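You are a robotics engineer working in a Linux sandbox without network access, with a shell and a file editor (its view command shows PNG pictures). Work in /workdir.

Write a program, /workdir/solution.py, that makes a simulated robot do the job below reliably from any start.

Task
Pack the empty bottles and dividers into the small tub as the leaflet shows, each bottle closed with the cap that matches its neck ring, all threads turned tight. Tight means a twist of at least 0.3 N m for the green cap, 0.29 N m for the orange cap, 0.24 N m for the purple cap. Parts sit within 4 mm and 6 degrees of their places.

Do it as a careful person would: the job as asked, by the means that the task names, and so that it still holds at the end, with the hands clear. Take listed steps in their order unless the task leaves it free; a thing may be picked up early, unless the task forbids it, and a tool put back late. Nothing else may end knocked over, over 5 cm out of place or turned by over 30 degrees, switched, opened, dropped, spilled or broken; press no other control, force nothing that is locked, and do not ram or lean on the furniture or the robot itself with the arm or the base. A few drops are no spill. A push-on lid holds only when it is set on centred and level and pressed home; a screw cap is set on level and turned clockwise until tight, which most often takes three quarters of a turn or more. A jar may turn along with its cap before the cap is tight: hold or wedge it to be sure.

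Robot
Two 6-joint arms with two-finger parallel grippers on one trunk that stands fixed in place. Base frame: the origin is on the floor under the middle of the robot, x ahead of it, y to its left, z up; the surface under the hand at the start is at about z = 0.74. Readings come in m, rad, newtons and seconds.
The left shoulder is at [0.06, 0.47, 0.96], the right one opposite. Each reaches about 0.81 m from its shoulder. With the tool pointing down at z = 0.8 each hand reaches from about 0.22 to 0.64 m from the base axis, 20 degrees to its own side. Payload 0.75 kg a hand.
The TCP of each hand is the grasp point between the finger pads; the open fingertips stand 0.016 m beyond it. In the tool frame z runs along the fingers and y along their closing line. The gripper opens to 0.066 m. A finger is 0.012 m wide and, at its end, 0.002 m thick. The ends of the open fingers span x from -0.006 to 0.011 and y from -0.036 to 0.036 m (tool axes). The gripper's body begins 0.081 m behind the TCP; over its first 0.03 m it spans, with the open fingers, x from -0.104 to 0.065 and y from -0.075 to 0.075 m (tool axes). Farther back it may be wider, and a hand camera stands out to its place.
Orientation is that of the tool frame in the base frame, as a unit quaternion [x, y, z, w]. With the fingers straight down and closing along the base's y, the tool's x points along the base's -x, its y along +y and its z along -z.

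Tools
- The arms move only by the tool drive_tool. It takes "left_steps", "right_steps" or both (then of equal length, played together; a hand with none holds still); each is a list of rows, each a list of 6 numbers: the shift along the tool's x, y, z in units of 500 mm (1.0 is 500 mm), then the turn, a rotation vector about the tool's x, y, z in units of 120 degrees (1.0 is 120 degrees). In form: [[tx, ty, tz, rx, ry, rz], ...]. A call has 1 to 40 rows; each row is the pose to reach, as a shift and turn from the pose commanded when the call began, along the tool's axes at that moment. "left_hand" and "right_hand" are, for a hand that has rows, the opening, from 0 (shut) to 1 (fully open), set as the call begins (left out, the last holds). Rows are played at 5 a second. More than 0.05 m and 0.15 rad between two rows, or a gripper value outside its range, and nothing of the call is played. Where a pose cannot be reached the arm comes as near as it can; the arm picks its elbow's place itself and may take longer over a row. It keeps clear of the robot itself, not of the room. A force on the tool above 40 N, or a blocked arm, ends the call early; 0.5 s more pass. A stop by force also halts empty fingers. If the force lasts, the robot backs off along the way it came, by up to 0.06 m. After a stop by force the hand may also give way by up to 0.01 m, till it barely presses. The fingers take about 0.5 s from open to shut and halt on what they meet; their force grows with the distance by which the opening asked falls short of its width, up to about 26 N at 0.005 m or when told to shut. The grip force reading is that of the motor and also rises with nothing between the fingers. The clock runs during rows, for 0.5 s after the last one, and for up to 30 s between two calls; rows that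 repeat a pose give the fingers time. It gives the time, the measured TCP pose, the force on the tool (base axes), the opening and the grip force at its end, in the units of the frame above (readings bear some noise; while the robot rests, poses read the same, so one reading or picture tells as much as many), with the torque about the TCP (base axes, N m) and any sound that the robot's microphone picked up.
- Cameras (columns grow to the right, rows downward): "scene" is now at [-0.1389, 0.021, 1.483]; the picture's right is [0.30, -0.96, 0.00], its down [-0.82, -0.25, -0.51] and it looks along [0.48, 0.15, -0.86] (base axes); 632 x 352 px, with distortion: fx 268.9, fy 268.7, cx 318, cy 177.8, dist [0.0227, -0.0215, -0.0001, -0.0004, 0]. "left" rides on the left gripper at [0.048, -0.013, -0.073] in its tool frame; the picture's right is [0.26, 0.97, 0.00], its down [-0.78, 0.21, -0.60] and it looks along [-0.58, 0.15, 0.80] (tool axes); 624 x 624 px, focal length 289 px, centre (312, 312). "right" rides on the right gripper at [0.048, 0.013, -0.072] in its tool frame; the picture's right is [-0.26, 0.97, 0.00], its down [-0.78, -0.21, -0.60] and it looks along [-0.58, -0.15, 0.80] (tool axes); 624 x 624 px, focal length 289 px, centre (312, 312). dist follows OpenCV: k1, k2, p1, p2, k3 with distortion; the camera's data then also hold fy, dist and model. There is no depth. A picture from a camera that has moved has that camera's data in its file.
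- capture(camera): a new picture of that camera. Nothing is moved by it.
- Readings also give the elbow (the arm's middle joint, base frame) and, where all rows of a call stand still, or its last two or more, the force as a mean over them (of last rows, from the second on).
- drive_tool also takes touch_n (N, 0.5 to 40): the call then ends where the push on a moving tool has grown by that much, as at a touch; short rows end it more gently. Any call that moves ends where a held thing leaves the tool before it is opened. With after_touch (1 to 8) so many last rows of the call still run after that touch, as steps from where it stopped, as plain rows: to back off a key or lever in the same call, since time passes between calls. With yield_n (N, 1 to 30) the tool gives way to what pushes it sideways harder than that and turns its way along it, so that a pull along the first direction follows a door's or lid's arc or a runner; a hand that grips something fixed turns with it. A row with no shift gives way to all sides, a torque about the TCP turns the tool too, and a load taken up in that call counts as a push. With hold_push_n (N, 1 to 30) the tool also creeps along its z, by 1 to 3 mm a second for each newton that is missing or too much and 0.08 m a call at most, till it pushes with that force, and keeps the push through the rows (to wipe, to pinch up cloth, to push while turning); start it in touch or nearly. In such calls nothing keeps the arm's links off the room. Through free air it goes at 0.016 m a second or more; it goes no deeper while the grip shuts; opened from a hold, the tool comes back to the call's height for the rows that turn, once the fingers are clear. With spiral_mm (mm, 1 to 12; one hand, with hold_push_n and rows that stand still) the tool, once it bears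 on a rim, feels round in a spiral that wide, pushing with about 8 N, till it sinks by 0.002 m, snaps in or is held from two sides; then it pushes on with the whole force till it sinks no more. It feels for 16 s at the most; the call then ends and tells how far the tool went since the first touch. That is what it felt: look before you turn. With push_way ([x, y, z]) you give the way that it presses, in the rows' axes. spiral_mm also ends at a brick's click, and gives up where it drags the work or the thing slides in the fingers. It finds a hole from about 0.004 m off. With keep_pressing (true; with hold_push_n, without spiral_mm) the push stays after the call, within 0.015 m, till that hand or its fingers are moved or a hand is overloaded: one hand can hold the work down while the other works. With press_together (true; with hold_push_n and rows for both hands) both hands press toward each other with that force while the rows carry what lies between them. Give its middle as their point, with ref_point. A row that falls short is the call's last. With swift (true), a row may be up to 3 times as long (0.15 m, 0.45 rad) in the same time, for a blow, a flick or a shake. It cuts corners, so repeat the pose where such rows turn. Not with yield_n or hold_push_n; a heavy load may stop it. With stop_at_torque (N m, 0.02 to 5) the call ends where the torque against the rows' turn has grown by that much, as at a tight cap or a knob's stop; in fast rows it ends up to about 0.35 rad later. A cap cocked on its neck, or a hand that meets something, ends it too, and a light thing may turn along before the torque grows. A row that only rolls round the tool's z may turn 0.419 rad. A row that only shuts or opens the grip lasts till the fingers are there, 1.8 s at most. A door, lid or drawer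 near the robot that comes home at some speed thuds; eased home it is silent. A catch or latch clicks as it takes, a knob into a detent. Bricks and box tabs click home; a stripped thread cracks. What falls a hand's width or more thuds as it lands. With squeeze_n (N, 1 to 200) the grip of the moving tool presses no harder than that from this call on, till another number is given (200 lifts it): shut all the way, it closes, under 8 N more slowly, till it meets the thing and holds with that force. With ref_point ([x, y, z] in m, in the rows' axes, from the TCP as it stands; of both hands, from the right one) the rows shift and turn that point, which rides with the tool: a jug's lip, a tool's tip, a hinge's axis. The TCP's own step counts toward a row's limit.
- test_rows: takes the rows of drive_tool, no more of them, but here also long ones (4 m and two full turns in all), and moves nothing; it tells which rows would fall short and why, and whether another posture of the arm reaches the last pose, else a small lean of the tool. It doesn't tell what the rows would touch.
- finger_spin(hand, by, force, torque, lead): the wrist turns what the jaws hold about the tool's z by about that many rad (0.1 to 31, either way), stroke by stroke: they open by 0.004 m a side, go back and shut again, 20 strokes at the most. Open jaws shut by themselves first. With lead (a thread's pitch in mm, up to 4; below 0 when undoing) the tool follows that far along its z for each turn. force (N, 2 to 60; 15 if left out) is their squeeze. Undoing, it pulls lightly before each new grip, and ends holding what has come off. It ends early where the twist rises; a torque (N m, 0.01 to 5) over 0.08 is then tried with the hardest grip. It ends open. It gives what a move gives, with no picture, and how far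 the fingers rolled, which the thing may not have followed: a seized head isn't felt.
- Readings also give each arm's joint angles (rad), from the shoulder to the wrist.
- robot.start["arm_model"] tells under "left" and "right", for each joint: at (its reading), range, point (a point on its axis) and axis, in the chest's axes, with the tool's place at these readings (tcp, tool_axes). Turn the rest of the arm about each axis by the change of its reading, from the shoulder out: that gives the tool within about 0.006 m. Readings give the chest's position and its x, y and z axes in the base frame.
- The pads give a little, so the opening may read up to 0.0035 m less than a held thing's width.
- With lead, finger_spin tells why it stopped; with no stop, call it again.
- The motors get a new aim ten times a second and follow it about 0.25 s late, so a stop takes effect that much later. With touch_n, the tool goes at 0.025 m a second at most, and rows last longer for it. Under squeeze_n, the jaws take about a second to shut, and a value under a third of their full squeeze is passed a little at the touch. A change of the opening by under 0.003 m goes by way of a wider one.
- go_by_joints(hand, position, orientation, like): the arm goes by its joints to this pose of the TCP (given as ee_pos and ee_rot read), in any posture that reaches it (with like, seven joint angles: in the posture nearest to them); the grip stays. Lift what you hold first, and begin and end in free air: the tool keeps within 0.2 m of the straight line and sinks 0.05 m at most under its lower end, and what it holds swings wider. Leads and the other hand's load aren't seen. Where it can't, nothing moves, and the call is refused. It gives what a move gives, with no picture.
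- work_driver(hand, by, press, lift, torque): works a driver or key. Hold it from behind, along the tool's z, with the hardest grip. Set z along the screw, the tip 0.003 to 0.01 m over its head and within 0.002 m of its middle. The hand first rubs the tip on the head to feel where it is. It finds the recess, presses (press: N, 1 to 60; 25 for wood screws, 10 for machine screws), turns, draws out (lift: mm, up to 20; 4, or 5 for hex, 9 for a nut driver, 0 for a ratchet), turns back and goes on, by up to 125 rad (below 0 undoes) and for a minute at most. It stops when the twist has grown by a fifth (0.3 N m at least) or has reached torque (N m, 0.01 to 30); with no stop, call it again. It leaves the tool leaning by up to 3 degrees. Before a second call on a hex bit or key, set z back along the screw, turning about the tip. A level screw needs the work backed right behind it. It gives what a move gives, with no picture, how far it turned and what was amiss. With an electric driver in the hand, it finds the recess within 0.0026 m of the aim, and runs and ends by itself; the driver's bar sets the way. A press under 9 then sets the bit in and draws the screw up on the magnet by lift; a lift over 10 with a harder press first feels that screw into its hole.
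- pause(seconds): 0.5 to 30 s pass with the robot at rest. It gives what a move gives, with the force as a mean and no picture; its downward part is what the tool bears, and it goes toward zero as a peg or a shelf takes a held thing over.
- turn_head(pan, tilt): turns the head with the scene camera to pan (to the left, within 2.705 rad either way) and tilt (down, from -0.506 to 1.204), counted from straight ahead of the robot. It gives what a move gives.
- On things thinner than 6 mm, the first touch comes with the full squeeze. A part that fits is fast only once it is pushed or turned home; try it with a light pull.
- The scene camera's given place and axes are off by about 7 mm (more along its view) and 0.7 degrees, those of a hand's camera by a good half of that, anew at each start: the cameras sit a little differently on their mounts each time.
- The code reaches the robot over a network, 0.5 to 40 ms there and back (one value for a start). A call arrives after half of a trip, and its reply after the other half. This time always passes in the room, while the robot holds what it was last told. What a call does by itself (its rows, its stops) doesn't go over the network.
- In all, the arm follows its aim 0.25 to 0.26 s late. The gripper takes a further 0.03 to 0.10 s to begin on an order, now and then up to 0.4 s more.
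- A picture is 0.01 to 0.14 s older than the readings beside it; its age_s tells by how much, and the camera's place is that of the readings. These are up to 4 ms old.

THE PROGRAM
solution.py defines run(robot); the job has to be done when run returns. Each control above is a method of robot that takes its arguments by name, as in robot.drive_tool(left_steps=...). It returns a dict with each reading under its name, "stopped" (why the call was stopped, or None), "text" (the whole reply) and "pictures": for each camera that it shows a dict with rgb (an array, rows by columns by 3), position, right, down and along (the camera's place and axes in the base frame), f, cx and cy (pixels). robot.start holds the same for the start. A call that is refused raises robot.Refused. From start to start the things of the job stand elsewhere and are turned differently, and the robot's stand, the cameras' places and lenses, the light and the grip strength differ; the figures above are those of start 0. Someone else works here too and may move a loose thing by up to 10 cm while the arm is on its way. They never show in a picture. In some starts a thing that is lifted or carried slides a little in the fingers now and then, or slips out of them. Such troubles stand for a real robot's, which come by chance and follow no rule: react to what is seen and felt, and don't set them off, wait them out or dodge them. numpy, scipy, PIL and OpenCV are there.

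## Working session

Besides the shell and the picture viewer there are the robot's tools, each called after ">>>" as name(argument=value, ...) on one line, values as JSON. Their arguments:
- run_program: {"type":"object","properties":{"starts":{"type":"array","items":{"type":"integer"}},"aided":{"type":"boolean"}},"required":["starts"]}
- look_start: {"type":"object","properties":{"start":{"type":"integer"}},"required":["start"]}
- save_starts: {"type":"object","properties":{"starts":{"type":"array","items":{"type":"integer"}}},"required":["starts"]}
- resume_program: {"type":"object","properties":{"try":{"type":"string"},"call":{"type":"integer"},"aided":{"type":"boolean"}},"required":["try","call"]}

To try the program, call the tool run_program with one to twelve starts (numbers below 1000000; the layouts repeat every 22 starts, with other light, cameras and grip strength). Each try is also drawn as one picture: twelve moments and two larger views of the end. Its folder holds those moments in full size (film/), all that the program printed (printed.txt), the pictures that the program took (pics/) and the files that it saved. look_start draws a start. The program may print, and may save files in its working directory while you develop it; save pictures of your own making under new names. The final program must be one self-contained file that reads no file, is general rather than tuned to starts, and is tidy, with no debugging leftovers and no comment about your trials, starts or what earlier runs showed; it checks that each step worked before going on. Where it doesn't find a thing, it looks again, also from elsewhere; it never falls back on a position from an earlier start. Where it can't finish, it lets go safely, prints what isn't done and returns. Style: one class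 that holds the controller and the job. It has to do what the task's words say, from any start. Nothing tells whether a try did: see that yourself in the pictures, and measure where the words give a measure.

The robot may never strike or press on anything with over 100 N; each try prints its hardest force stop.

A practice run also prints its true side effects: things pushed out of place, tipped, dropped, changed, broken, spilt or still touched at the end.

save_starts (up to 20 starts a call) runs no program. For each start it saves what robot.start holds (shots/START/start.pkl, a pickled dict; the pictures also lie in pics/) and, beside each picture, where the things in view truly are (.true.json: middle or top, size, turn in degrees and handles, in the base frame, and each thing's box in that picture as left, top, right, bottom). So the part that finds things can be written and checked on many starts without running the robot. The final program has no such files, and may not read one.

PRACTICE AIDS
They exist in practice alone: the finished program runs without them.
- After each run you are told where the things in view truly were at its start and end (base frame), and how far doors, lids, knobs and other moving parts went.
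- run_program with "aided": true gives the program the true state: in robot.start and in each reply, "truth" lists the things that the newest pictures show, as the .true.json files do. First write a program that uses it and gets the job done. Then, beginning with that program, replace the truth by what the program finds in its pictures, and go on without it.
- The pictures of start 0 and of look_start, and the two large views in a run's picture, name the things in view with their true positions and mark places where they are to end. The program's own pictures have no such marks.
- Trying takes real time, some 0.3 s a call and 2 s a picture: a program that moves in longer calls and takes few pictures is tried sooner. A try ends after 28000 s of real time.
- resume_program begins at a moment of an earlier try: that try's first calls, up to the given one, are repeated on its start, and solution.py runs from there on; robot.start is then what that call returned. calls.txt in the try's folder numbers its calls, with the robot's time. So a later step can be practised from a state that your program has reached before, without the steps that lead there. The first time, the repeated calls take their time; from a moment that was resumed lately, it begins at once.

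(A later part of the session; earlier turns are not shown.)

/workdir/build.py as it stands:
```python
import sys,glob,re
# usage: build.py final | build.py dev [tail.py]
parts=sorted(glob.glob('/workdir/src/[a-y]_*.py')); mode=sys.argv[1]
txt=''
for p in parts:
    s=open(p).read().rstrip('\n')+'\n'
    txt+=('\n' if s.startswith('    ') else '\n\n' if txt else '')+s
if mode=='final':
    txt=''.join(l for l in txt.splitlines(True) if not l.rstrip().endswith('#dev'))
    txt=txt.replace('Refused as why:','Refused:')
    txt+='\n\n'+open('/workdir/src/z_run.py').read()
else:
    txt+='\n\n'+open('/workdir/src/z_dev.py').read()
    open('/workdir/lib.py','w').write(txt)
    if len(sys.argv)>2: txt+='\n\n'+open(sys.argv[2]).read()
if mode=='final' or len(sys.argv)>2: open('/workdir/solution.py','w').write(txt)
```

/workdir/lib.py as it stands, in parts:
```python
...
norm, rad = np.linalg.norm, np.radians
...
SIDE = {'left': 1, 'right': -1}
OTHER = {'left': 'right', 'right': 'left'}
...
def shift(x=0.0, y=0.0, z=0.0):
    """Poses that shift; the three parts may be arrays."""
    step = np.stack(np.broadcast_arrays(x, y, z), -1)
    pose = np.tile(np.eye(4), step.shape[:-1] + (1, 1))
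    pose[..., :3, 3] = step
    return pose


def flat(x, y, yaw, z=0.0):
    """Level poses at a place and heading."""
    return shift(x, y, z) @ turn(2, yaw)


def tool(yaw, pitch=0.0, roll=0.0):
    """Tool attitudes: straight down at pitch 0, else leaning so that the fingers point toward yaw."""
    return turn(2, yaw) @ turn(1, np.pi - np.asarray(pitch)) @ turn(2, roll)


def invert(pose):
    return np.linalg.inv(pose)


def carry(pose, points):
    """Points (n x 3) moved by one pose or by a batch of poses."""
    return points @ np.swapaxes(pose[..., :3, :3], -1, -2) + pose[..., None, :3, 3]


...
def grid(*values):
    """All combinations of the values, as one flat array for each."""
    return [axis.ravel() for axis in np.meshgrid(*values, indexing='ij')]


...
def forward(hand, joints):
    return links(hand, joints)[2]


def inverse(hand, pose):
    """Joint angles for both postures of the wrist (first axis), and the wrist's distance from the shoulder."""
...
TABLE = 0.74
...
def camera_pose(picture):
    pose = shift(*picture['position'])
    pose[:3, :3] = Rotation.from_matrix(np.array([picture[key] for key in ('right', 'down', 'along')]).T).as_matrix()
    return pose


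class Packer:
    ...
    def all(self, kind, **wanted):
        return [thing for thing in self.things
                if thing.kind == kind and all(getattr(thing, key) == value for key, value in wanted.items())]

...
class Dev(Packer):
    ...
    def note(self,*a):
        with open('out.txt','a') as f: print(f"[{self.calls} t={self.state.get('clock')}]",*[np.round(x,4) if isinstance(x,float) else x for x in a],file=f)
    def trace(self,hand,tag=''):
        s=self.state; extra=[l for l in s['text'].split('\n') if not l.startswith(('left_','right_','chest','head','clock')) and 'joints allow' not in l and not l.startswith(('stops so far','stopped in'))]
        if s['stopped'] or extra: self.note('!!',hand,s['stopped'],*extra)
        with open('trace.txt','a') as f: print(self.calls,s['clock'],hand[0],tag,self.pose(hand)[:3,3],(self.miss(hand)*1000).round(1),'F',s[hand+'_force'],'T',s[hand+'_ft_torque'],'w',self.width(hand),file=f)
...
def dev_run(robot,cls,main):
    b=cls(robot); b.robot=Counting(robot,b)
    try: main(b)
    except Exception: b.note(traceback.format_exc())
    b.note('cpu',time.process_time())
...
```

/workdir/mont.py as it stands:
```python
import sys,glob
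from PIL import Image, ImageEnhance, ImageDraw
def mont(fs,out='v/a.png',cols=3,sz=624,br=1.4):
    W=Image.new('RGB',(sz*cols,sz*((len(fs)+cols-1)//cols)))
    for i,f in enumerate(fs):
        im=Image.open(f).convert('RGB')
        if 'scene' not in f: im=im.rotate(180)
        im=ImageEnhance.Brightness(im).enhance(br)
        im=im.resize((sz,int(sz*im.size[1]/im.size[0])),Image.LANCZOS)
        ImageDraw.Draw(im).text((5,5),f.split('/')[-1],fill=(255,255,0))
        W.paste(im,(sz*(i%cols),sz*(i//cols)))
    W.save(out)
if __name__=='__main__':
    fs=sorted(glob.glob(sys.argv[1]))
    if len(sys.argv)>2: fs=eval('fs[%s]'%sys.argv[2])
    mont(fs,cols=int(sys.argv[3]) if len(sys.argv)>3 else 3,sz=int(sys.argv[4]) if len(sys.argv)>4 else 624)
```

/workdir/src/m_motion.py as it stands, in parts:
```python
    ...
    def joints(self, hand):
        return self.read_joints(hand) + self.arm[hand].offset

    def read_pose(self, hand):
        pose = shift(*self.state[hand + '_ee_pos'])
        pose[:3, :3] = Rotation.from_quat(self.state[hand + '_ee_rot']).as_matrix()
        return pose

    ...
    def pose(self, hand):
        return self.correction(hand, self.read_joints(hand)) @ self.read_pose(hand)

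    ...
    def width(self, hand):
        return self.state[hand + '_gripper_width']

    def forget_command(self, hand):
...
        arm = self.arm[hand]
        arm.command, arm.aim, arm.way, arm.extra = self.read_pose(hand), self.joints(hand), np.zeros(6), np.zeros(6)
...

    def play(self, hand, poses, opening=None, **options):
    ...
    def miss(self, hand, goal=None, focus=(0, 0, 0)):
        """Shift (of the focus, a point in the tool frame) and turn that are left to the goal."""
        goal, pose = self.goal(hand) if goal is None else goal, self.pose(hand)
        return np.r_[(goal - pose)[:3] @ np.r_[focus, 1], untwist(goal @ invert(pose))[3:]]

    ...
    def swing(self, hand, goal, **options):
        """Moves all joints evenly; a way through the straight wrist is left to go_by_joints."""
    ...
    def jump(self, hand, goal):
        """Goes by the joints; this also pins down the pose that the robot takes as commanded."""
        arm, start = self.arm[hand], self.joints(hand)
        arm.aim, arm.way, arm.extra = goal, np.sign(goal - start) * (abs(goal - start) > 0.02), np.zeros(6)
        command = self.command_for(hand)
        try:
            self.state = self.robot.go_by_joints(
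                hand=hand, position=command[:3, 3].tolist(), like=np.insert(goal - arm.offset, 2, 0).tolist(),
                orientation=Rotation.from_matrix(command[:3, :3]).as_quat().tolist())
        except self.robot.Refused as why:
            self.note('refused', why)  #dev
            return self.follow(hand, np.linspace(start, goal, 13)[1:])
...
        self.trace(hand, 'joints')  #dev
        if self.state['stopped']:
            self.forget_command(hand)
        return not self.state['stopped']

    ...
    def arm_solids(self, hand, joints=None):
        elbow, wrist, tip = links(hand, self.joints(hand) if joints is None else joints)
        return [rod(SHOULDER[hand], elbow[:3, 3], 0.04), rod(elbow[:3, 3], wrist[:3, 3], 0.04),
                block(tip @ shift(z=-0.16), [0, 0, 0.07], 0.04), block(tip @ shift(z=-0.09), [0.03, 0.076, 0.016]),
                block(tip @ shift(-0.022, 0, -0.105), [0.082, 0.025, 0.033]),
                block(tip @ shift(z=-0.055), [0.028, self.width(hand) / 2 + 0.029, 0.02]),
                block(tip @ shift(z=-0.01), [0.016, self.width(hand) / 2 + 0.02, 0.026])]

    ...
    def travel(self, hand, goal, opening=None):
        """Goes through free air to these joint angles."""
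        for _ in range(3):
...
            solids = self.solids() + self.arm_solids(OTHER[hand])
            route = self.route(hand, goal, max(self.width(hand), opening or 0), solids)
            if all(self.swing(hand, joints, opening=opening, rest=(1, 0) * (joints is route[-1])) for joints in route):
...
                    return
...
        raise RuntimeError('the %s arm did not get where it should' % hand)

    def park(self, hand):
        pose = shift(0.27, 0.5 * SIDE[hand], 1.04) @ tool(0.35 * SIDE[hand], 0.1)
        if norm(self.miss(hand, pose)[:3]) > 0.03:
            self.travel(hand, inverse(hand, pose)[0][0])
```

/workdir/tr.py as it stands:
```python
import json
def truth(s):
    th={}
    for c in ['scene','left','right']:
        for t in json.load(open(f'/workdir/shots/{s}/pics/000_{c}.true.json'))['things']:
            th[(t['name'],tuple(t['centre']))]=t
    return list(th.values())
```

```bash
cd /workdir; python3 - <<'E'
import re
p='src/m_motion.py'; s=open(p).read()
s=s.replace('''        """After a stop the robot goes on from the measured pose."""
        arm = self.arm[hand]
        arm.command, arm.aim, arm.way, arm.extra = self.read_pose(hand), self.joints(hand), np.zeros(6), np.zeros(6)
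''','''        """After a stop the robot goes on from about the measured pose."""
        arm = self.arm[hand]
        arm.command, arm.aim, arm.way, arm.extra = self.read_pose(hand), self.joints(hand), np.zeros(6), np.zeros(6)
        arm.in_step = False
''')
s=s.replace('''        arm.command = command
        self.trace(hand, 'joints')  #dev''','''        arm.command, arm.in_step = command, True
        self.trace(hand, 'joints')  #dev''')
s=s.replace('''        for _ in range(3):
            solids = self.solids() + self.arm_solids(OTHER[hand])
            route = self.route(hand, goal, max(self.width(hand), opening or 0), solids)
            if all(self.swing(hand, joints, opening=opening, rest=(1, 0) * (joints is route[-1])) for joints in route):
                if norm(self.miss(hand, forward(hand, goal))[:3]) < 0.02:
                    return
''','''        for _ in range(3):
            if not self.arm[hand].in_step:
                self.jump(hand, self.joints(hand) - [0, 0.025, 0, 0, 0, 0])
            solids = self.solids() + self.arm_solids(OTHER[hand])
            route = self.route(hand, goal, max(self.width(hand), opening or 0), solids)
            if all(self.swing(hand, joints, opening=opening, rest=(1, 0) * (joints is route[-1])) for joints in route):
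                if norm(self.miss(hand, forward(hand, goal))[:3]) < 0.014:
                    return
                self.note('off', self.miss(hand, forward(hand, goal)) * 1000)  #dev
                self.arm[hand].in_step = False
''')
open(p,'w').write(s)
E
cat > t/x8.py <<'E'
SURVEY = np.array([
    [0.49, 0.38, 0.98, -80, 60, 170], [0.31, 0.22, 1.08, -80, 50, 170], [0.45, 0.48, 1.02, -20, 50, 135],
    [0.33, 0.06, 1.02, -10, 20, -90], [0.54, 0.26, 1.06, -80, 40, -135], [0.25, 0.24, 1.00, -90, -30, 0],
    [0.36, 0.30, 1.02, 0, 0, 0], [0.47, 0.26, 1.00, 80, 30, 170], [0.41, 0.20, 1.02, 80, 30, -170],
    [0.34, 0.02, 0.98, 30, 70, -135], [0.46, 0.38, 1.02, 90, -10, 135]])
def grab(b,cam,out):
    r=b.robot.capture(camera=cam); p=r['pictures'][cam]
    if not out: b.note(list(r.keys()),{k:v for k,v in p.items() if k!='rgb'})
    out.append(dict(cam=cam,pic=dict(p,rgb=cv2.imencode('.png',p['rgb'])[1]),state={k:v for k,v in b.state.items() if k!='pictures'},cstate={k:v for k,v in r.items() if k!='pictures'}))
def main(b):
    out=[]; b.back=0.68
    b.things=[SimpleNamespace(kind='tub',sort='small',place='table',pose=flat(x,y,0,TABLE)) for x in (0.35,0.55) for y in (-0.4,-0.2,0,0.2,0.4)]
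    for h in sorted(SIDE,key=lambda h:-abs(b.pose(h)[1,3])): b.park(h)
    grab(b,'scene',out)
    for h,s in SIDE.items():
        for v in SURVEY*[1,s,1,s,1,s]:
            b.travel(h,inverse(h,shift(*v[:3])@tool(*rad(v[3:])))[0][0]); grab(b,h,out)
        b.park(h)
    pickle.dump(out,open('survey.pkl','wb'))
def run(robot): dev_run(robot,Dev,main)
E
python3 build.py dev t/x8.py
```

```text
(no output)
```

>>> run_program(starts=[0,1,2,3,4,5,6,7,9,14,17,18], aided=true)

```text
start 0: the program ran to its end; ended at 102 s after 57 calls; force stops 0; side effects: none; picture: runs/024_start0/film.png
truly, at the start (base frame, m): small tub middle [0.526, 0.101, 0.785], turned 82.0 degrees; long divider middle [0.393, 0.102, 0.796], turned -103.0 degrees; short divider middle [0.323, 0.117, 0.796], turned -103.0 degrees; short divider middle [0.358, 0.11, 0.796], turned -103.0 degrees; small lime bottle middle [0.494, 0.287, 0.767], turned 95.0 degrees; small lime bottle middle [0.571, -0.322, 0.767], turned 89.0 degrees; small peach bottle middle [0.483, -0.188, 0.767], turned -92.0 degrees; small peach bottle middle [0.53, 0.51, 0.767], turned -90.0 degrees; small cherry bottle middle [0.533, 0.383, 0.767], turned 90.0 degrees; small cherry bottle middle [0.522, -0.071, 0.767], turned 90.0 degrees; green cap middle [0.326, -0.209, 0.747], turned -88.0 degrees; green cap middle [0.363, 0.238, 0.747], turned -87.0 degrees; orange cap middle [0.303, 0.454, 0.747], turned -90.0 degrees; orange cap middle [0.306, -0.049, 0.747], turned -93.0 degrees; purple cap middle [0.358, -0.283, 0.747], turned -91.0 degrees; purple cap middle [0.329, 0.388, 0.747], turned -91.0 degrees
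truly, at the end (base frame, m): small tub middle [0.526, 0.101, 0.785], turned 82.0 degrees; long divider middle [0.393, 0.102, 0.796], turned -103.0 degrees; short divider middle [0.323, 0.117, 0.796], turned -103.0 degrees; short divider middle [0.358, 0.11, 0.796], turned -103.0 degrees; small lime bottle middle [0.494, 0.287, 0.767], turned 95.0 degrees; small lime bottle middle [0.571, -0.322, 0.767], turned 89.0 degrees; small peach bottle middle [0.483, -0.188, 0.767], turned -92.0 degrees; small peach bottle middle [0.53, 0.51, 0.767], turned -90.0 degrees; small cherry bottle middle [0.533, 0.383, 0.767], turned 90.0 degrees; small cherry bottle middle [0.522, -0.071, 0.767], turned 90.0 degrees; green cap middle [0.326, -0.209, 0.747], turned -88.0 degrees; green cap middle [0.363, 0.238, 0.747], turned -87.0 degrees; orange cap middle [0.303, 0.454, 0.747], turned -90.0 degrees; orange cap middle [0.306, -0.049, 0.747], turned -93.0 degrees; purple cap middle [0.358, -0.283, 0.747], turned -91.0 degrees; purple cap middle [0.329, 0.388, 0.747], turned -91.0 degrees

start 1: the program ran to its end; ended at 103 s after 57 calls; force stops 0; side effects: none; picture: runs/024_start1/film.png
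truly, at the start (base frame, m): small tub middle [0.621, 0.108, 0.785], turned 138.0 degrees; long divider middle [0.458, 0.032, 0.796], turned -85.0 degrees; short divider middle [0.386, 0.027, 0.796], turned -85.0 degrees; short divider middle [0.422, 0.03, 0.796], turned -85.0 degrees; small lime bottle middle [0.613, 0.283, 0.767], turned 89.0 degrees; small lime bottle middle [0.627, -0.323, 0.767], turned 95.0 degrees; small peach bottle middle [0.555, -0.189, 0.767], turned -89.0 degrees; small peach bottle middle [0.517, 0.501, 0.767], turned -80.0 degrees; small cherry bottle middle [0.549, 0.378, 0.767], turned 95.0 degrees; small cherry bottle middle [0.582, -0.076, 0.767], turned 89.0 degrees; green cap middle [0.392, -0.191, 0.747], turned -94.0 degrees; green cap middle [0.368, 0.215, 0.747], turned -81.0 degrees; orange cap middle [0.346, 0.444, 0.747], turned -87.0 degrees; orange cap middle [0.396, -0.089, 0.747], turned -83.0 degrees; purple cap middle [0.433, -0.301, 0.747], turned -86.0 degrees; purple cap middle [0.395, 0.386, 0.747], turned -92.0 degrees
truly, at the end (base frame, m): small tub middle [0.621, 0.108, 0.785], turned 138.0 degrees; long divider middle [0.458, 0.032, 0.796], turned -85.0 degrees; short divider middle [0.386, 0.027, 0.796], turned -85.0 degrees; short divider middle [0.422, 0.03, 0.796], turned -85.0 degrees; small lime bottle middle [0.613, 0.283, 0.767], turned 89.0 degrees; small lime bottle middle [0.627, -0.323, 0.767], turned 95.0 degrees; small peach bottle middle [0.555, -0.189, 0.767], turned -89.0 degrees; small peach bottle middle [0.517, 0.501, 0.767], turned -80.0 degrees; small cherry bottle middle [0.549, 0.378, 0.767], turned 95.0 degrees; small cherry bottle middle [0.582, -0.076, 0.767], turned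 89.0 degrees; green cap middle [0.392, -0.191, 0.747], turned -94.0 degrees; green cap middle [0.368, 0.215, 0.747], turned -81.0 degrees; orange cap middle [0.346, 0.444, 0.747], turned -87.0 degrees; orange cap middle [0.396, -0.089, 0.747], turned -83.0 degrees; purple cap middle [0.433, -0.301, 0.747], turned -86.0 degrees; purple cap middle [0.395, 0.386, 0.747], turned -92.0 degrees

start 2: the program ran to its end; ended at 103 s after 57 calls; force stops 0; side effects: none; picture: runs/024_start2/film.png
truly, at the start (base frame, m): small tub middle [0.587, 0.053, 0.785], turned 104.0 degrees; long divider middle [0.4, 0.092, 0.796], turned -118.0 degrees; short divider middle [0.337, 0.126, 0.796], turned -118.0 degrees; short divider middle [0.368, 0.109, 0.796], turned -118.0 degrees; small lime bottle middle [0.54, 0.235, 0.767], turned 94.0 degrees; small lime bottle middle [0.537, -0.318, 0.767], turned 90.0 degrees; small peach bottle middle [0.513, -0.222, 0.767], turned -89.0 degrees; small peach bottle middle [0.596, 0.452, 0.767], turned -97.0 degrees; small cherry bottle middle [0.57, 0.327, 0.767], turned 90.0 degrees; small cherry bottle middle [0.563, -0.126, 0.767], turned 88.0 degrees; green cap middle [0.364, -0.258, 0.747], turned -89.0 degrees; green cap middle [0.323, 0.24, 0.747], turned -86.0 degrees; orange cap middle [0.302, 0.41, 0.747], turned -87.0 degrees; orange cap middle [0.307, -0.077, 0.747], turned -100.0 degrees; purple cap middle [0.4, -0.341, 0.747], turned -91.0 degrees; purple cap middle [0.387, 0.34, 0.747], turned -93.0 degrees
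truly, at the end (base frame, m): small tub middle [0.587, 0.053, 0.785], turned 104.0 degrees; long divider middle [0.4, 0.092, 0.796], turned -118.0 degrees; short divider middle [0.337, 0.126, 0.796], turned -118.0 degrees; short divider middle [0.368, 0.109, 0.796], turned -118.0 degrees; small lime bottle middle [0.54, 0.235, 0.767], turned 94.0 degrees; small lime bottle middle [0.537, -0.318, 0.767], turned 90.0 degrees; small peach bottle middle [0.513, -0.222, 0.767], turned -89.0 degrees; small peach bottle middle [0.596, 0.452, 0.767], turned -97.0 degrees; small cherry bottle middle [0.57, 0.327, 0.767], turned 90.0 degrees; small cherry bottle middle [0.563, -0.126, 0.767], turned 88.0 degrees; green cap middle [0.364, -0.258, 0.747], turned -89.0 degrees; green cap middle [0.323, 0.24, 0.747], turned -86.0 degrees; orange cap middle [0.302, 0.41, 0.747], turned -87.0 degrees; orange cap middle [0.307, -0.077, 0.747], turned -100.0 degrees; purple cap middle [0.4, -0.341, 0.747], turned -91.0 degrees; purple cap middle [0.387, 0.34, 0.747], turned -93.0 degrees

start 3: the program ran to its end; ended at 103 s after 57 calls; force stops 0; side effects: none; picture: runs/024_start3/film.png
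truly, at the start (base frame, m): small tub middle [0.587, -0.052, 0.785], turned 30.0 degrees; long divider middle [0.391, -0.031, 0.796], turned -72.0 degrees; short divider middle [0.322, -0.054, 0.796], turned -72.0 degrees; short divider middle [0.356, -0.043, 0.796], turned -72.0 degrees; small lime bottle middle [0.501, 0.142, 0.767], turned 90.0 degrees; small lime bottle middle [0.53, -0.432, 0.767], turned 90.0 degrees; small peach bottle middle [0.561, -0.328, 0.767], turned -89.0 degrees; small peach bottle middle [0.572, 0.352, 0.767], turned -88.0 degrees; small cherry bottle middle [0.487, 0.23, 0.767], turned 92.0 degrees; small cherry bottle middle [0.509, -0.226, 0.767], turned 89.0 degrees; green cap middle [0.293, -0.338, 0.747], turned -93.0 degrees; green cap middle [0.317, 0.126, 0.747], turned -86.0 degrees; orange cap middle [0.343, 0.303, 0.747], turned -87.0 degrees; orange cap middle [0.369, -0.216, 0.747], turned -91.0 degrees; purple cap middle [0.334, -0.443, 0.747], turned -89.0 degrees; purple cap middle [0.33, 0.239, 0.747], turned -92.0 degrees
truly, at the end (base frame, m): small tub middle [0.587, -0.052, 0.785], turned 30.0 degrees; long divider middle [0.391, -0.031, 0.796], turned -72.0 degrees; short divider middle [0.322, -0.054, 0.796], turned -72.0 degrees; short divider middle [0.356, -0.043, 0.796], turned -72.0 degrees; small lime bottle middle [0.501, 0.142, 0.767], turned 90.0 degrees; small lime bottle middle [0.53, -0.432, 0.767], turned 90.0 degrees; small peach bottle middle [0.561, -0.328, 0.767], turned -89.0 degrees; small peach bottle middle [0.572, 0.352, 0.767], turned -88.0 degrees; small cherry bottle middle [0.487, 0.23, 0.767], turned 92.0 degrees; small cherry bottle middle [0.509, -0.226, 0.767], turned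 89.0 degrees; green cap middle [0.293, -0.338, 0.747], turned -93.0 degrees; green cap middle [0.317, 0.126, 0.747], turned -86.0 degrees; orange cap middle [0.343, 0.303, 0.747], turned -87.0 degrees; orange cap middle [0.369, -0.216, 0.747], turned -91.0 degrees; purple cap middle [0.334, -0.443, 0.747], turned -89.0 degrees; purple cap middle [0.33, 0.239, 0.747], turned -92.0 degrees

start 4: the program ran to its end; ended at 101 s after 57 calls; force stops 0; side effects: none; picture: runs/024_start4/film.png
truly, at the start (base frame, m): small tub middle [0.56, -0.077, 0.785], turned -92.0 degrees; long divider middle [0.386, -0.147, 0.796], turned -104.0 degrees; short divider middle [0.316, -0.13, 0.796], turned -104.0 degrees; short divider middle [0.351, -0.139, 0.796], turned -104.0 degrees; small lime bottle middle [0.562, 0.094, 0.767], turned 88.0 degrees; small lime bottle middle [0.5, -0.525, 0.767], turned 83.0 degrees; small peach bottle middle [0.474, -0.415, 0.767], turned -96.0 degrees; small peach bottle middle [0.567, 0.285, 0.767], turned -88.0 degrees; small cherry bottle middle [0.516, 0.191, 0.767], turned 90.0 degrees; small cherry bottle middle [0.602, -0.269, 0.767], turned 95.0 degrees; green cap middle [0.336, -0.379, 0.747], turned -95.0 degrees; green cap middle [0.353, 0.054, 0.747], turned -93.0 degrees; orange cap middle [0.338, 0.238, 0.747], turned -94.0 degrees; orange cap middle [0.364, -0.283, 0.747], turned -91.0 degrees; purple cap middle [0.336, -0.475, 0.747], turned -91.0 degrees; purple cap middle [0.372, 0.172, 0.747], turned -86.0 degrees
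truly, at the end (base frame, m): small tub middle [0.56, -0.077, 0.785], turned -92.0 degrees; long divider middle [0.386, -0.147, 0.796], turned -104.0 degrees; short divider middle [0.316, -0.13, 0.796], turned -104.0 degrees; short divider middle [0.351, -0.139, 0.796], turned -104.0 degrees; small lime bottle middle [0.562, 0.094, 0.767], turned 88.0 degrees; small lime bottle middle [0.5, -0.525, 0.767], turned 83.0 degrees; small peach bottle middle [0.474, -0.415, 0.767], turned -96.0 degrees; small peach bottle middle [0.567, 0.285, 0.767], turned -88.0 degrees; small cherry bottle middle [0.516, 0.191, 0.767], turned 90.0 degrees; small cherry bottle middle [0.602, -0.269, 0.767], turned 95.0 degrees; green cap middle [0.336, -0.379, 0.747], turned -95.0 degrees; green cap middle [0.353, 0.054, 0.747], turned -93.0 degrees; orange cap middle [0.338, 0.238, 0.747], turned -94.0 degrees; orange cap middle [0.364, -0.283, 0.747], turned -91.0 degrees; purple cap middle [0.336, -0.475, 0.747], turned -91.0 degrees; purple cap middle [0.372, 0.172, 0.747], turned -86.0 degrees

start 5: the program ran to its end; ended at 101 s after 57 calls; force stops 0; side effects: none; picture: runs/024_start5/film.png
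truly, at the start (base frame, m): small tub middle [0.587, 0.043, 0.785], turned -93.0 degrees; long divider middle [0.448, 0.025, 0.796], turned -61.0 degrees; short divider middle [0.385, -0.01, 0.796], turned -61.0 degrees; short divider middle [0.416, 0.007, 0.796], turned -61.0 degrees; small lime bottle middle [0.58, 0.232, 0.767], turned 91.0 degrees; small lime bottle middle [0.567, -0.371, 0.767], turned 84.0 degrees; small peach bottle middle [0.585, -0.249, 0.767], turned -93.0 degrees; small peach bottle middle [0.581, 0.446, 0.767], turned -83.0 degrees; small cherry bottle middle [0.525, 0.328, 0.767], turned 92.0 degrees; small cherry bottle middle [0.549, -0.122, 0.767], turned 91.0 degrees; green cap middle [0.377, -0.251, 0.747], turned -92.0 degrees; green cap middle [0.416, 0.207, 0.747], turned -92.0 degrees; orange cap middle [0.414, 0.396, 0.747], turned -91.0 degrees; orange cap middle [0.421, -0.136, 0.747], turned -86.0 degrees; purple cap middle [0.368, -0.344, 0.747], turned -89.0 degrees; purple cap middle [0.352, 0.335, 0.747], turned -90.0 degrees
truly, at the end (base frame, m): small tub middle [0.587, 0.043, 0.785], turned -93.0 degrees; long divider middle [0.448, 0.025, 0.796], turned -61.0 degrees; short divider middle [0.385, -0.01, 0.796], turned -61.0 degrees; short divider middle [0.416, 0.007, 0.796], turned -61.0 degrees; small lime bottle middle [0.58, 0.232, 0.767], turned 91.0 degrees; small lime bottle middle [0.567, -0.371, 0.767], turned 84.0 degrees; small peach bottle middle [0.585, -0.249, 0.767], turned -93.0 degrees; small peach bottle middle [0.581, 0.446, 0.767], turned -83.0 degrees; small cherry bottle middle [0.525, 0.328, 0.767], turned 92.0 degrees; small cherry bottle middle [0.549, -0.122, 0.767], turned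 91.0 degrees; green cap middle [0.377, -0.251, 0.747], turned -92.0 degrees; green cap middle [0.416, 0.207, 0.747], turned -92.0 degrees; orange cap middle [0.414, 0.396, 0.747], turned -91.0 degrees; orange cap middle [0.421, -0.136, 0.747], turned -86.0 degrees; purple cap middle [0.368, -0.344, 0.747], turned -89.0 degrees; purple cap middle [0.352, 0.335, 0.747], turned -90.0 degrees

start 6: the program ran to its end; ended at 103 s after 57 calls; force stops 0; side effects: none; picture: runs/024_start6/film.png
truly, at the start (base frame, m): small tub middle [0.645, -0.084, 0.785], turned 96.0 degrees; long divider middle [0.394, -0.09, 0.796], turned -117.0 degrees; short divider middle [0.33, -0.057, 0.796], turned -117.0 degrees; short divider middle [0.362, -0.074, 0.796], turned -117.0 degrees; small lime bottle middle [0.504, 0.092, 0.767], turned 93.0 degrees; small lime bottle middle [0.57, -0.486, 0.767], turned 94.0 degrees; small peach bottle middle [0.515, -0.381, 0.767], turned -91.0 degrees; small peach bottle middle [0.522, 0.288, 0.767], turned -89.0 degrees; small cherry bottle middle [0.524, 0.185, 0.767], turned 91.0 degrees; small cherry bottle middle [0.492, -0.266, 0.767], turned 86.0 degrees; green cap middle [0.317, -0.397, 0.747], turned -90.0 degrees; green cap middle [0.318, 0.055, 0.747], turned -82.0 degrees; orange cap middle [0.322, 0.258, 0.747], turned -89.0 degrees; orange cap middle [0.306, -0.275, 0.747], turned -92.0 degrees; purple cap middle [0.36, -0.485, 0.747], turned -90.0 degrees; purple cap middle [0.332, 0.205, 0.747], turned -95.0 degrees
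truly, at the end (base frame, m): small tub middle [0.645, -0.084, 0.785], turned 96.0 degrees; long divider middle [0.394, -0.09, 0.796], turned -117.0 degrees; short divider middle [0.33, -0.057, 0.796], turned -117.0 degrees; short divider middle [0.362, -0.074, 0.796], turned -117.0 degrees; small lime bottle middle [0.504, 0.092, 0.767], turned 93.0 degrees; small lime bottle middle [0.57, -0.486, 0.767], turned 94.0 degrees; small peach bottle middle [0.515, -0.381, 0.767], turned -91.0 degrees; small peach bottle middle [0.522, 0.288, 0.767], turned -89.0 degrees; small cherry bottle middle [0.524, 0.185, 0.767], turned 91.0 degrees; small cherry bottle middle [0.492, -0.266, 0.767], turned 86.0 degrees; green cap middle [0.317, -0.397, 0.747], turned -90.0 degrees; green cap middle [0.318, 0.055, 0.747], turned -82.0 degrees; orange cap middle [0.322, 0.258, 0.747], turned -89.0 degrees; orange cap middle [0.306, -0.275, 0.747], turned -92.0 degrees; purple cap middle [0.36, -0.485, 0.747], turned -90.0 degrees; purple cap middle [0.332, 0.205, 0.747], turned -95.0 degrees

start 7: the program ran to its end; ended at 101 s after 57 calls; force stops 0; side effects: none; picture: runs/024_start7/film.png
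truly, at the start (base frame, m): small tub middle [0.548, -0.003, 0.785], turned 179.0 degrees; long divider middle [0.376, -0.011, 0.796], turned -70.0 degrees; short divider middle [0.309, -0.036, 0.796], turned -70.0 degrees; short divider middle [0.343, -0.023, 0.796], turned -70.0 degrees; small lime bottle middle [0.558, 0.145, 0.767], turned 90.0 degrees; small lime bottle middle [0.648, -0.391, 0.767], turned 99.0 degrees; small peach bottle middle [0.586, -0.24, 0.767], turned -85.0 degrees; small peach bottle middle [0.562, 0.368, 0.767], turned -94.0 degrees; small cherry bottle middle [0.496, 0.258, 0.767], turned 100.0 degrees; small cherry bottle middle [0.569, -0.138, 0.767], turned 93.0 degrees; green cap middle [0.349, -0.335, 0.747], turned -93.0 degrees; green cap middle [0.348, 0.125, 0.747], turned -77.0 degrees; orange cap middle [0.324, 0.373, 0.747], turned -83.0 degrees; orange cap middle [0.294, -0.172, 0.747], turned -97.0 degrees; purple cap middle [0.438, -0.429, 0.747], turned -81.0 degrees; purple cap middle [0.353, 0.31, 0.747], turned -88.0 degrees
truly, at the end (base frame, m): small tub middle [0.548, -0.003, 0.785], turned 179.0 degrees; long divider middle [0.376, -0.011, 0.796], turned -70.0 degrees; short divider middle [0.309, -0.036, 0.796], turned -70.0 degrees; short divider middle [0.343, -0.023, 0.796], turned -70.0 degrees; small lime bottle middle [0.558, 0.145, 0.767], turned 90.0 degrees; small lime bottle middle [0.648, -0.391, 0.767], turned 99.0 degrees; small peach bottle middle [0.586, -0.24, 0.767], turned -85.0 degrees; small peach bottle middle [0.562, 0.368, 0.767], turned -94.0 degrees; small cherry bottle middle [0.496, 0.258, 0.767], turned 100.0 degrees; small cherry bottle middle [0.569, -0.138, 0.767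], turned 93.0 degrees; green cap middle [0.349, -0.335, 0.747], turned -93.0 degrees; green cap middle [0.348, 0.125, 0.747], turned -77.0 degrees; orange cap middle [0.324, 0.373, 0.747], turned -83.0 degrees; orange cap middle [0.294, -0.172, 0.747], turned -97.0 degrees; purple cap middle [0.438, -0.429, 0.747], turned -81.0 degrees; purple cap middle [0.353, 0.31, 0.747], turned -88.0 degrees

start 9: the program ran to its end; ended at 103 s after 57 calls; force stops 0; side effects: none; picture: runs/024_start9/film.png
truly, at the start (base frame, m): small tub middle [0.574, 0.025, 0.785], turned 9.0 degrees; long divider middle [0.373, 0.09, 0.796], turned -88.0 degrees; short divider middle [0.301, 0.087, 0.796], turned -88.0 degrees; short divider middle [0.337, 0.088, 0.796], turned -88.0 degrees; small lime bottle middle [0.507, 0.222, 0.767], turned 91.0 degrees; small lime bottle middle [0.521, -0.353, 0.767], turned 90.0 degrees; small peach bottle middle [0.592, -0.265, 0.767], turned -88.0 degrees; small peach bottle middle [0.541, 0.432, 0.767], turned -92.0 degrees; small cherry bottle middle [0.534, 0.326, 0.767], turned 91.0 degrees; small cherry bottle middle [0.557, -0.119, 0.767], turned 97.0 degrees; green cap middle [0.304, -0.26, 0.747], turned -92.0 degrees; green cap middle [0.311, 0.206, 0.747], turned -86.0 degrees; orange cap middle [0.368, 0.363, 0.747], turned -86.0 degrees; orange cap middle [0.295, -0.118, 0.747], turned -95.0 degrees; purple cap middle [0.366, -0.343, 0.747], turned -90.0 degrees; purple cap middle [0.314, 0.316, 0.747], turned -84.0 degrees
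truly, at the end (base frame, m): small tub middle [0.574, 0.025, 0.785], turned 9.0 degrees; long divider middle [0.373, 0.09, 0.796], turned -88.0 degrees; short divider middle [0.301, 0.087, 0.796], turned -88.0 degrees; short divider middle [0.337, 0.088, 0.796], turned -88.0 degrees; small lime bottle middle [0.507, 0.222, 0.767], turned 91.0 degrees; small lime bottle middle [0.521, -0.353, 0.767], turned 90.0 degrees; small peach bottle middle [0.592, -0.265, 0.767], turned -88.0 degrees; small peach bottle middle [0.541, 0.432, 0.767], turned -92.0 degrees; small cherry bottle middle [0.534, 0.326, 0.767], turned 91.0 degrees; small cherry bottle middle [0.557, -0.119, 0.767], turned 97.0 degrees; green cap middle [0.304, -0.26, 0.747], turned -92.0 degrees; green cap middle [0.311, 0.206, 0.747], turned -86.0 degrees; orange cap middle [0.368, 0.363, 0.747], turned -86.0 degrees; orange cap middle [0.295, -0.118, 0.747], turned -95.0 degrees; purple cap middle [0.366, -0.343, 0.747], turned -90.0 degrees; purple cap middle [0.314, 0.316, 0.747], turned -84.0 degrees

start 14: the program ran to its end; ended at 103 s after 57 calls; force stops 0; side effects: none; picture: runs/024_start14/film.png
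truly, at the start (base frame, m): small tub middle [0.609, -0.039, 0.785], turned -86.0 degrees; long divider middle [0.443, -0.117, 0.796], turned -79.0 degrees; short divider middle [0.373, -0.13, 0.796], turned -79.0 degrees; short divider middle [0.408, -0.124, 0.796], turned -79.0 degrees; small lime bottle middle [0.618, 0.144, 0.767], turned 92.0 degrees; small lime bottle middle [0.658, -0.431, 0.767], turned 93.0 degrees; small peach bottle middle [0.594, -0.306, 0.767], turned -92.0 degrees; small peach bottle middle [0.598, 0.328, 0.767], turned -91.0 degrees; small cherry bottle middle [0.582, 0.231, 0.767], turned 90.0 degrees; small cherry bottle middle [0.591, -0.216, 0.767], turned 92.0 degrees; green cap middle [0.427, -0.343, 0.747], turned -91.0 degrees; green cap middle [0.417, 0.116, 0.747], turned -83.0 degrees; orange cap middle [0.41, 0.334, 0.747], turned -90.0 degrees; orange cap middle [0.364, -0.227, 0.747], turned -94.0 degrees; purple cap middle [0.405, -0.435, 0.747], turned -91.0 degrees; purple cap middle [0.382, 0.236, 0.747], turned -89.0 degrees
truly, at the end (base frame, m): small tub middle [0.609, -0.039, 0.785], turned -86.0 degrees; long divider middle [0.443, -0.117, 0.796], turned -79.0 degrees; short divider middle [0.373, -0.13, 0.796], turned -79.0 degrees; short divider middle [0.408, -0.124, 0.796], turned -79.0 degrees; small lime bottle middle [0.618, 0.144, 0.767], turned 92.0 degrees; small lime bottle middle [0.658, -0.431, 0.767], turned 93.0 degrees; small peach bottle middle [0.594, -0.306, 0.767], turned -92.0 degrees; small peach bottle middle [0.598, 0.328, 0.767], turned -91.0 degrees; small cherry bottle middle [0.582, 0.231, 0.767], turned 90.0 degrees; small cherry bottle middle [0.591, -0.216, 0.767],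 turned 92.0 degrees; green cap middle [0.427, -0.343, 0.747], turned -91.0 degrees; green cap middle [0.417, 0.116, 0.747], turned -83.0 degrees; orange cap middle [0.41, 0.334, 0.747], turned -90.0 degrees; orange cap middle [0.364, -0.227, 0.747], turned -94.0 degrees; purple cap middle [0.405, -0.435, 0.747], turned -91.0 degrees; purple cap middle [0.382, 0.236, 0.747], turned -89.0 degrees

start 17: the program ran to its end; ended at 102 s after 57 calls; force stops 0; side effects: none; picture: runs/024_start17/film.png
truly, at the start (base frame, m): small tub middle [0.576, 0.094, 0.785], turned -20.0 degrees; long divider middle [0.415, 0.173, 0.796], turned -90.0 degrees; short divider middle [0.343, 0.174, 0.796], turned -90.0 degrees; short divider middle [0.379, 0.174, 0.796], turned -90.0 degrees; small lime bottle middle [0.552, 0.256, 0.767], turned 91.0 degrees; small lime bottle middle [0.545, -0.299, 0.767], turned 92.0 degrees; small peach bottle middle [0.514, -0.174, 0.767], turned -93.0 degrees; small peach bottle middle [0.513, 0.507, 0.767], turned -78.0 degrees; small cherry bottle middle [0.467, 0.352, 0.767], turned 96.0 degrees; small cherry bottle middle [0.558, -0.076, 0.767], turned 94.0 degrees; green cap middle [0.347, -0.226, 0.747], turned -92.0 degrees; green cap middle [0.308, 0.25, 0.747], turned -84.0 degrees; orange cap middle [0.35, 0.472, 0.747], turned -91.0 degrees; orange cap middle [0.404, -0.086, 0.747], turned -81.0 degrees; purple cap middle [0.357, -0.329, 0.747], turned -85.0 degrees; purple cap middle [0.336, 0.37, 0.747], turned -87.0 degrees
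truly, at the end (base frame, m): small tub middle [0.576, 0.094, 0.785], turned -20.0 degrees; long divider middle [0.415, 0.173, 0.796], turned -90.0 degrees; short divider middle [0.343, 0.174, 0.796], turned -90.0 degrees; short divider middle [0.379, 0.174, 0.796], turned -90.0 degrees; small lime bottle middle [0.552, 0.256, 0.767], turned 91.0 degrees; small lime bottle middle [0.545, -0.299, 0.767], turned 92.0 degrees; small peach bottle middle [0.514, -0.174, 0.767], turned -93.0 degrees; small peach bottle middle [0.513, 0.507, 0.767], turned -78.0 degrees; small cherry bottle middle [0.467, 0.352, 0.767], turned 96.0 degrees; small cherry bottle middle [0.558, -0.076, 0.767], turned 94.0 degrees; green cap middle [0.347, -0.226, 0.747], turned -92.0 degrees; green cap middle [0.308, 0.25, 0.747], turned -84.0 degrees; orange cap middle [0.35, 0.472, 0.747], turned -91.0 degrees; orange cap middle [0.404, -0.086, 0.747], turned -81.0 degrees; purple cap middle [0.357, -0.329, 0.747], turned -85.0 degrees; purple cap middle [0.336, 0.37, 0.747], turned -87.0 degrees

start 18: the program ran to its end; ended at 101 s after 57 calls; force stops 0; side effects: none; picture: runs/024_start18/film.png
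truly, at the start (base frame, m): small tub middle [0.61, 0.092, 0.785], turned -84.0 degrees; long divider middle [0.457, 0.084, 0.796], turned -81.0 degrees; short divider middle [0.386, 0.074, 0.796], turned -81.0 degrees; short divider middle [0.421, 0.079, 0.796], turned -81.0 degrees; small lime bottle middle [0.574, 0.287, 0.767], turned 88.0 degrees; small lime bottle middle [0.566, -0.265, 0.767], turned 87.0 degrees; small peach bottle middle [0.581, -0.172, 0.767], turned -92.0 degrees; small peach bottle middle [0.753, 0.41, 0.767], turned -99.0 degrees; small cherry bottle middle [0.546, 0.388, 0.767], turned 89.0 degrees; small cherry bottle middle [0.574, -0.081, 0.767], turned 92.0 degrees; green cap middle [0.346, -0.185, 0.747], turned -95.0 degrees; green cap middle [0.383, 0.303, 0.747], turned -89.0 degrees; orange cap middle [0.4, 0.47, 0.747], turned -90.0 degrees; orange cap middle [0.443, -0.107, 0.747], turned -102.0 degrees; purple cap middle [0.363, -0.277, 0.747], turned -92.0 degrees; purple cap middle [0.371, 0.373, 0.747], turned -89.0 degrees
truly, at the end (base frame, m): small tub middle [0.61, 0.092, 0.785], turned -84.0 degrees; long divider middle [0.457, 0.084, 0.796], turned -81.0 degrees; short divider middle [0.386, 0.074, 0.796], turned -81.0 degrees; short divider middle [0.421, 0.079, 0.796], turned -81.0 degrees; small lime bottle middle [0.574, 0.287, 0.767], turned 88.0 degrees; small lime bottle middle [0.566, -0.265, 0.767], turned 87.0 degrees; small peach bottle middle [0.581, -0.172, 0.767], turned -92.0 degrees; small peach bottle middle [0.753, 0.41, 0.767], turned -99.0 degrees; small cherry bottle middle [0.546, 0.388, 0.767], turned 89.0 degrees; small cherry bottle middle [0.574, -0.081, 0.767], turned 92.0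 degrees; green cap middle [0.346, -0.185, 0.747], turned -95.0 degrees; green cap middle [0.383, 0.303, 0.747], turned -89.0 degrees; orange cap middle [0.4, 0.47, 0.747], turned -90.0 degrees; orange cap middle [0.443, -0.107, 0.747], turned -102.0 degrees; purple cap middle [0.363, -0.277, 0.747], turned -92.0 degrees; purple cap middle [0.371, 0.373, 0.747], turned -89.0 degrees
```

```bash
cd /workdir; cat runs/024_start0/out.txt | cut -c1-700; grep -h -E "off|!!|refused|route" runs/024_*/out.txt | cut -c1-200 | head; python3 mont.py 'runs/024_start4/pics/*.png' '3:' 6 300
```

```text
[5 t=8.3] ['stopped', 'text', 'taken', 'truth', 'pictures'] {'position': array([-0.1389,  0.0211,  1.483 ]), 'right': array([ 0.2948, -0.9556,  0.    ]), 'down': array([-0.824 , -0.2542, -0.5063]), 'along': array([ 0.4838,  0.1493, -0.8623]), 'f': 268.9, 'cx': 318.0, 'cy': 177.8, 'fy': 268.7, 'dist': array([ 0.0227, -0.0215, -0.0001, -0.0004,  0.    ]), 'model': 'radial', 'age_s': 0.055}
[57 t=102.0] cpu 2.224
```

View /workdir/v/a.png

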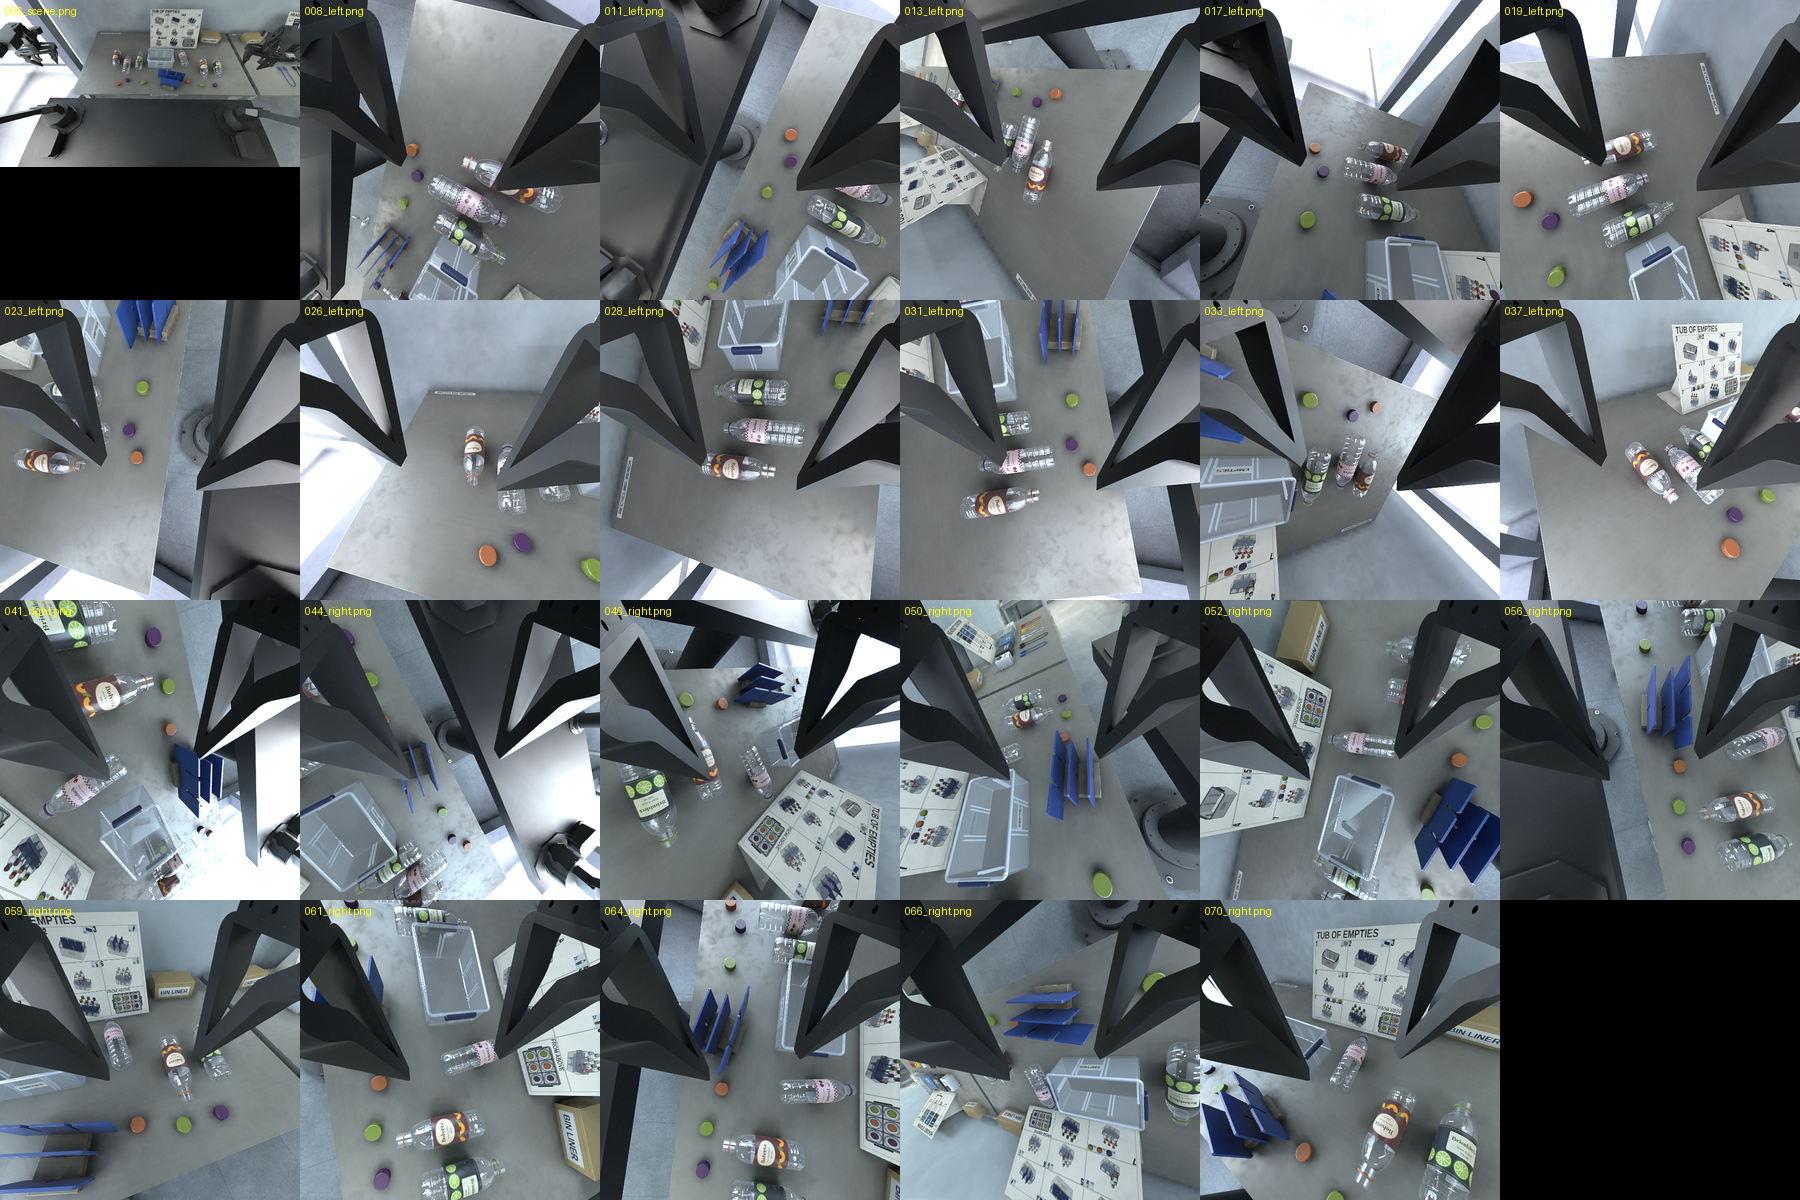

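```bash
cd /workdir; cat > pv.py <<'E'
# offline helpers for the perception
import pickle,glob,sys,json
from lib import *
from tr import truth
STARTS=[0,1,2,3,4,5,6,7,9,14,17,18]
def load(s):
    D=pickle.load(open(glob.glob(f'/workdir/runs/02[45]_start{s}/survey.pkl')[0],'rb'))
    for d in D: d['pic']['rgb']=cv2.imdecode(d['pic']['rgb'],1)
    return D
def true_things(s): return [SimpleNamespace(kind=k,sort=so,pose=p,place='table') for k,so,p in map(from_truth,truth(s))]
def sheet(I,cols,out='v/a.png',z=1):
    I=list(I)
    while len(I)%cols: I.append(I[0]*0)
    im=np.vstack([np.hstack(I[i:i+cols]) for i in range(0,len(I),cols)])
    cv2.imwrite(out,cv2.resize(im,None,fx=z,fy=z,interpolation=cv2.INTER_AREA)[...,::-1])
E
cat > g1.py <<'E'
from pv import *
gx,gy=grid(np.arange(0.3,0.7,0.01),np.arange(-0.5,0.5,0.01)); G=np.c_[gx,gy,0*gx+0.74]
for s in STARTS:
    D=load(s); o=[]
    for h in SIDE:
        C=[]
        for d in D:
            if d['cam']!=h: continue
            p=d['pic']; q=carry(invert(camera_pose(p)),G); u=q[:,:2]/np.maximum(q[:,2:],1e-3)*p['f']+312; ok=(abs(u-312).max(1)<310)&(u[:,1]<250)
            c=cv2.blur(p['rgb'],(3,3))[u[ok,1].astype(int),u[ok,0].astype(int)].astype(float); C.append(c)
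        M=np.array([np.r_[np.median(c/(c[:,1:2]+1),0)[[0,2]],np.median(c[:,1])] for c in C if len(c)>50]); C=np.vstack(C)
        o+=[np.median(C/(C[:,1:2]+1),0)[[0,2]],M.std(0).round(3),M[:,2].mean().round(),p['f']]
    print(s,*o)
E
python3 build.py dev; python3 g1.py
```

```text
0 [0.9455 0.9574] [0.011 0.019 8.346] 75.0 289.2 [0.9765 0.9412] [ 0.01   0.025 13.866] 79.0 289.2
1 [0.8876 1.0102] [ 0.013  0.023 13.746] 100.0 289.2 [0.9437 0.9892] [ 0.006  0.017 14.267] 88.0 289.2
2 [1.039  0.8864] [ 0.015  0.018 11.33 ] 78.0 289.2 [1.012  0.9219] [0.007 0.022 7.633] 73.0 289.2
3 [0.9167 1.    ] [0.012 0.013 7.268] 73.0 289.2 [0.9107 1.0381] [ 0.01   0.014 10.231] 88.0 289.2
4 [0.954 1.   ] [ 0.009  0.009 12.556] 91.0 289.2 [0.908  1.0385] [ 0.01   0.032 14.997] 93.0 289.2
5 [0.9703 1.    ] [ 0.016  0.022 14.53 ] 87.0 289.2 [0.9474 1.0263] [0.008 0.031 9.992] 70.0 289.2
6 [0.9792 0.9921] [ 0.009  0.01  21.115] 115.0 289.2 [0.9684 1.0236] [0.003 0.016 9.753] 88.0 289.2
7 [0.961 1.007] [ 0.019  0.017 13.296] 81.0 289.2 [0.95   1.0154] [ 0.007  0.031 15.278] 70.0 289.2
9 [0.9479 0.9455] [ 0.014  0.014 10.94 ] 88.0 289.2 [0.9346 0.9747] [ 0.002  0.021 12.168] 84.0 289.2
14 [1.0101 0.9146] [ 0.016  0.015 16.042] 96.0 289.2 [0.9608 0.9444] [ 0.009  0.021 19.004] 92.0 289.2
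17 [0.9747 1.    ] [0.01  0.015 8.584] 88.0 289.2 [0.9406 1.    ] [ 0.004  0.016 10.217] 102.0 289.2
18 [0.9457 0.9597] [ 0.017  0.023 13.445] 92.0 289.2 [0.9485 0.9907] [ 0.004  0.018 12.38 ] 93.0 289.2
```

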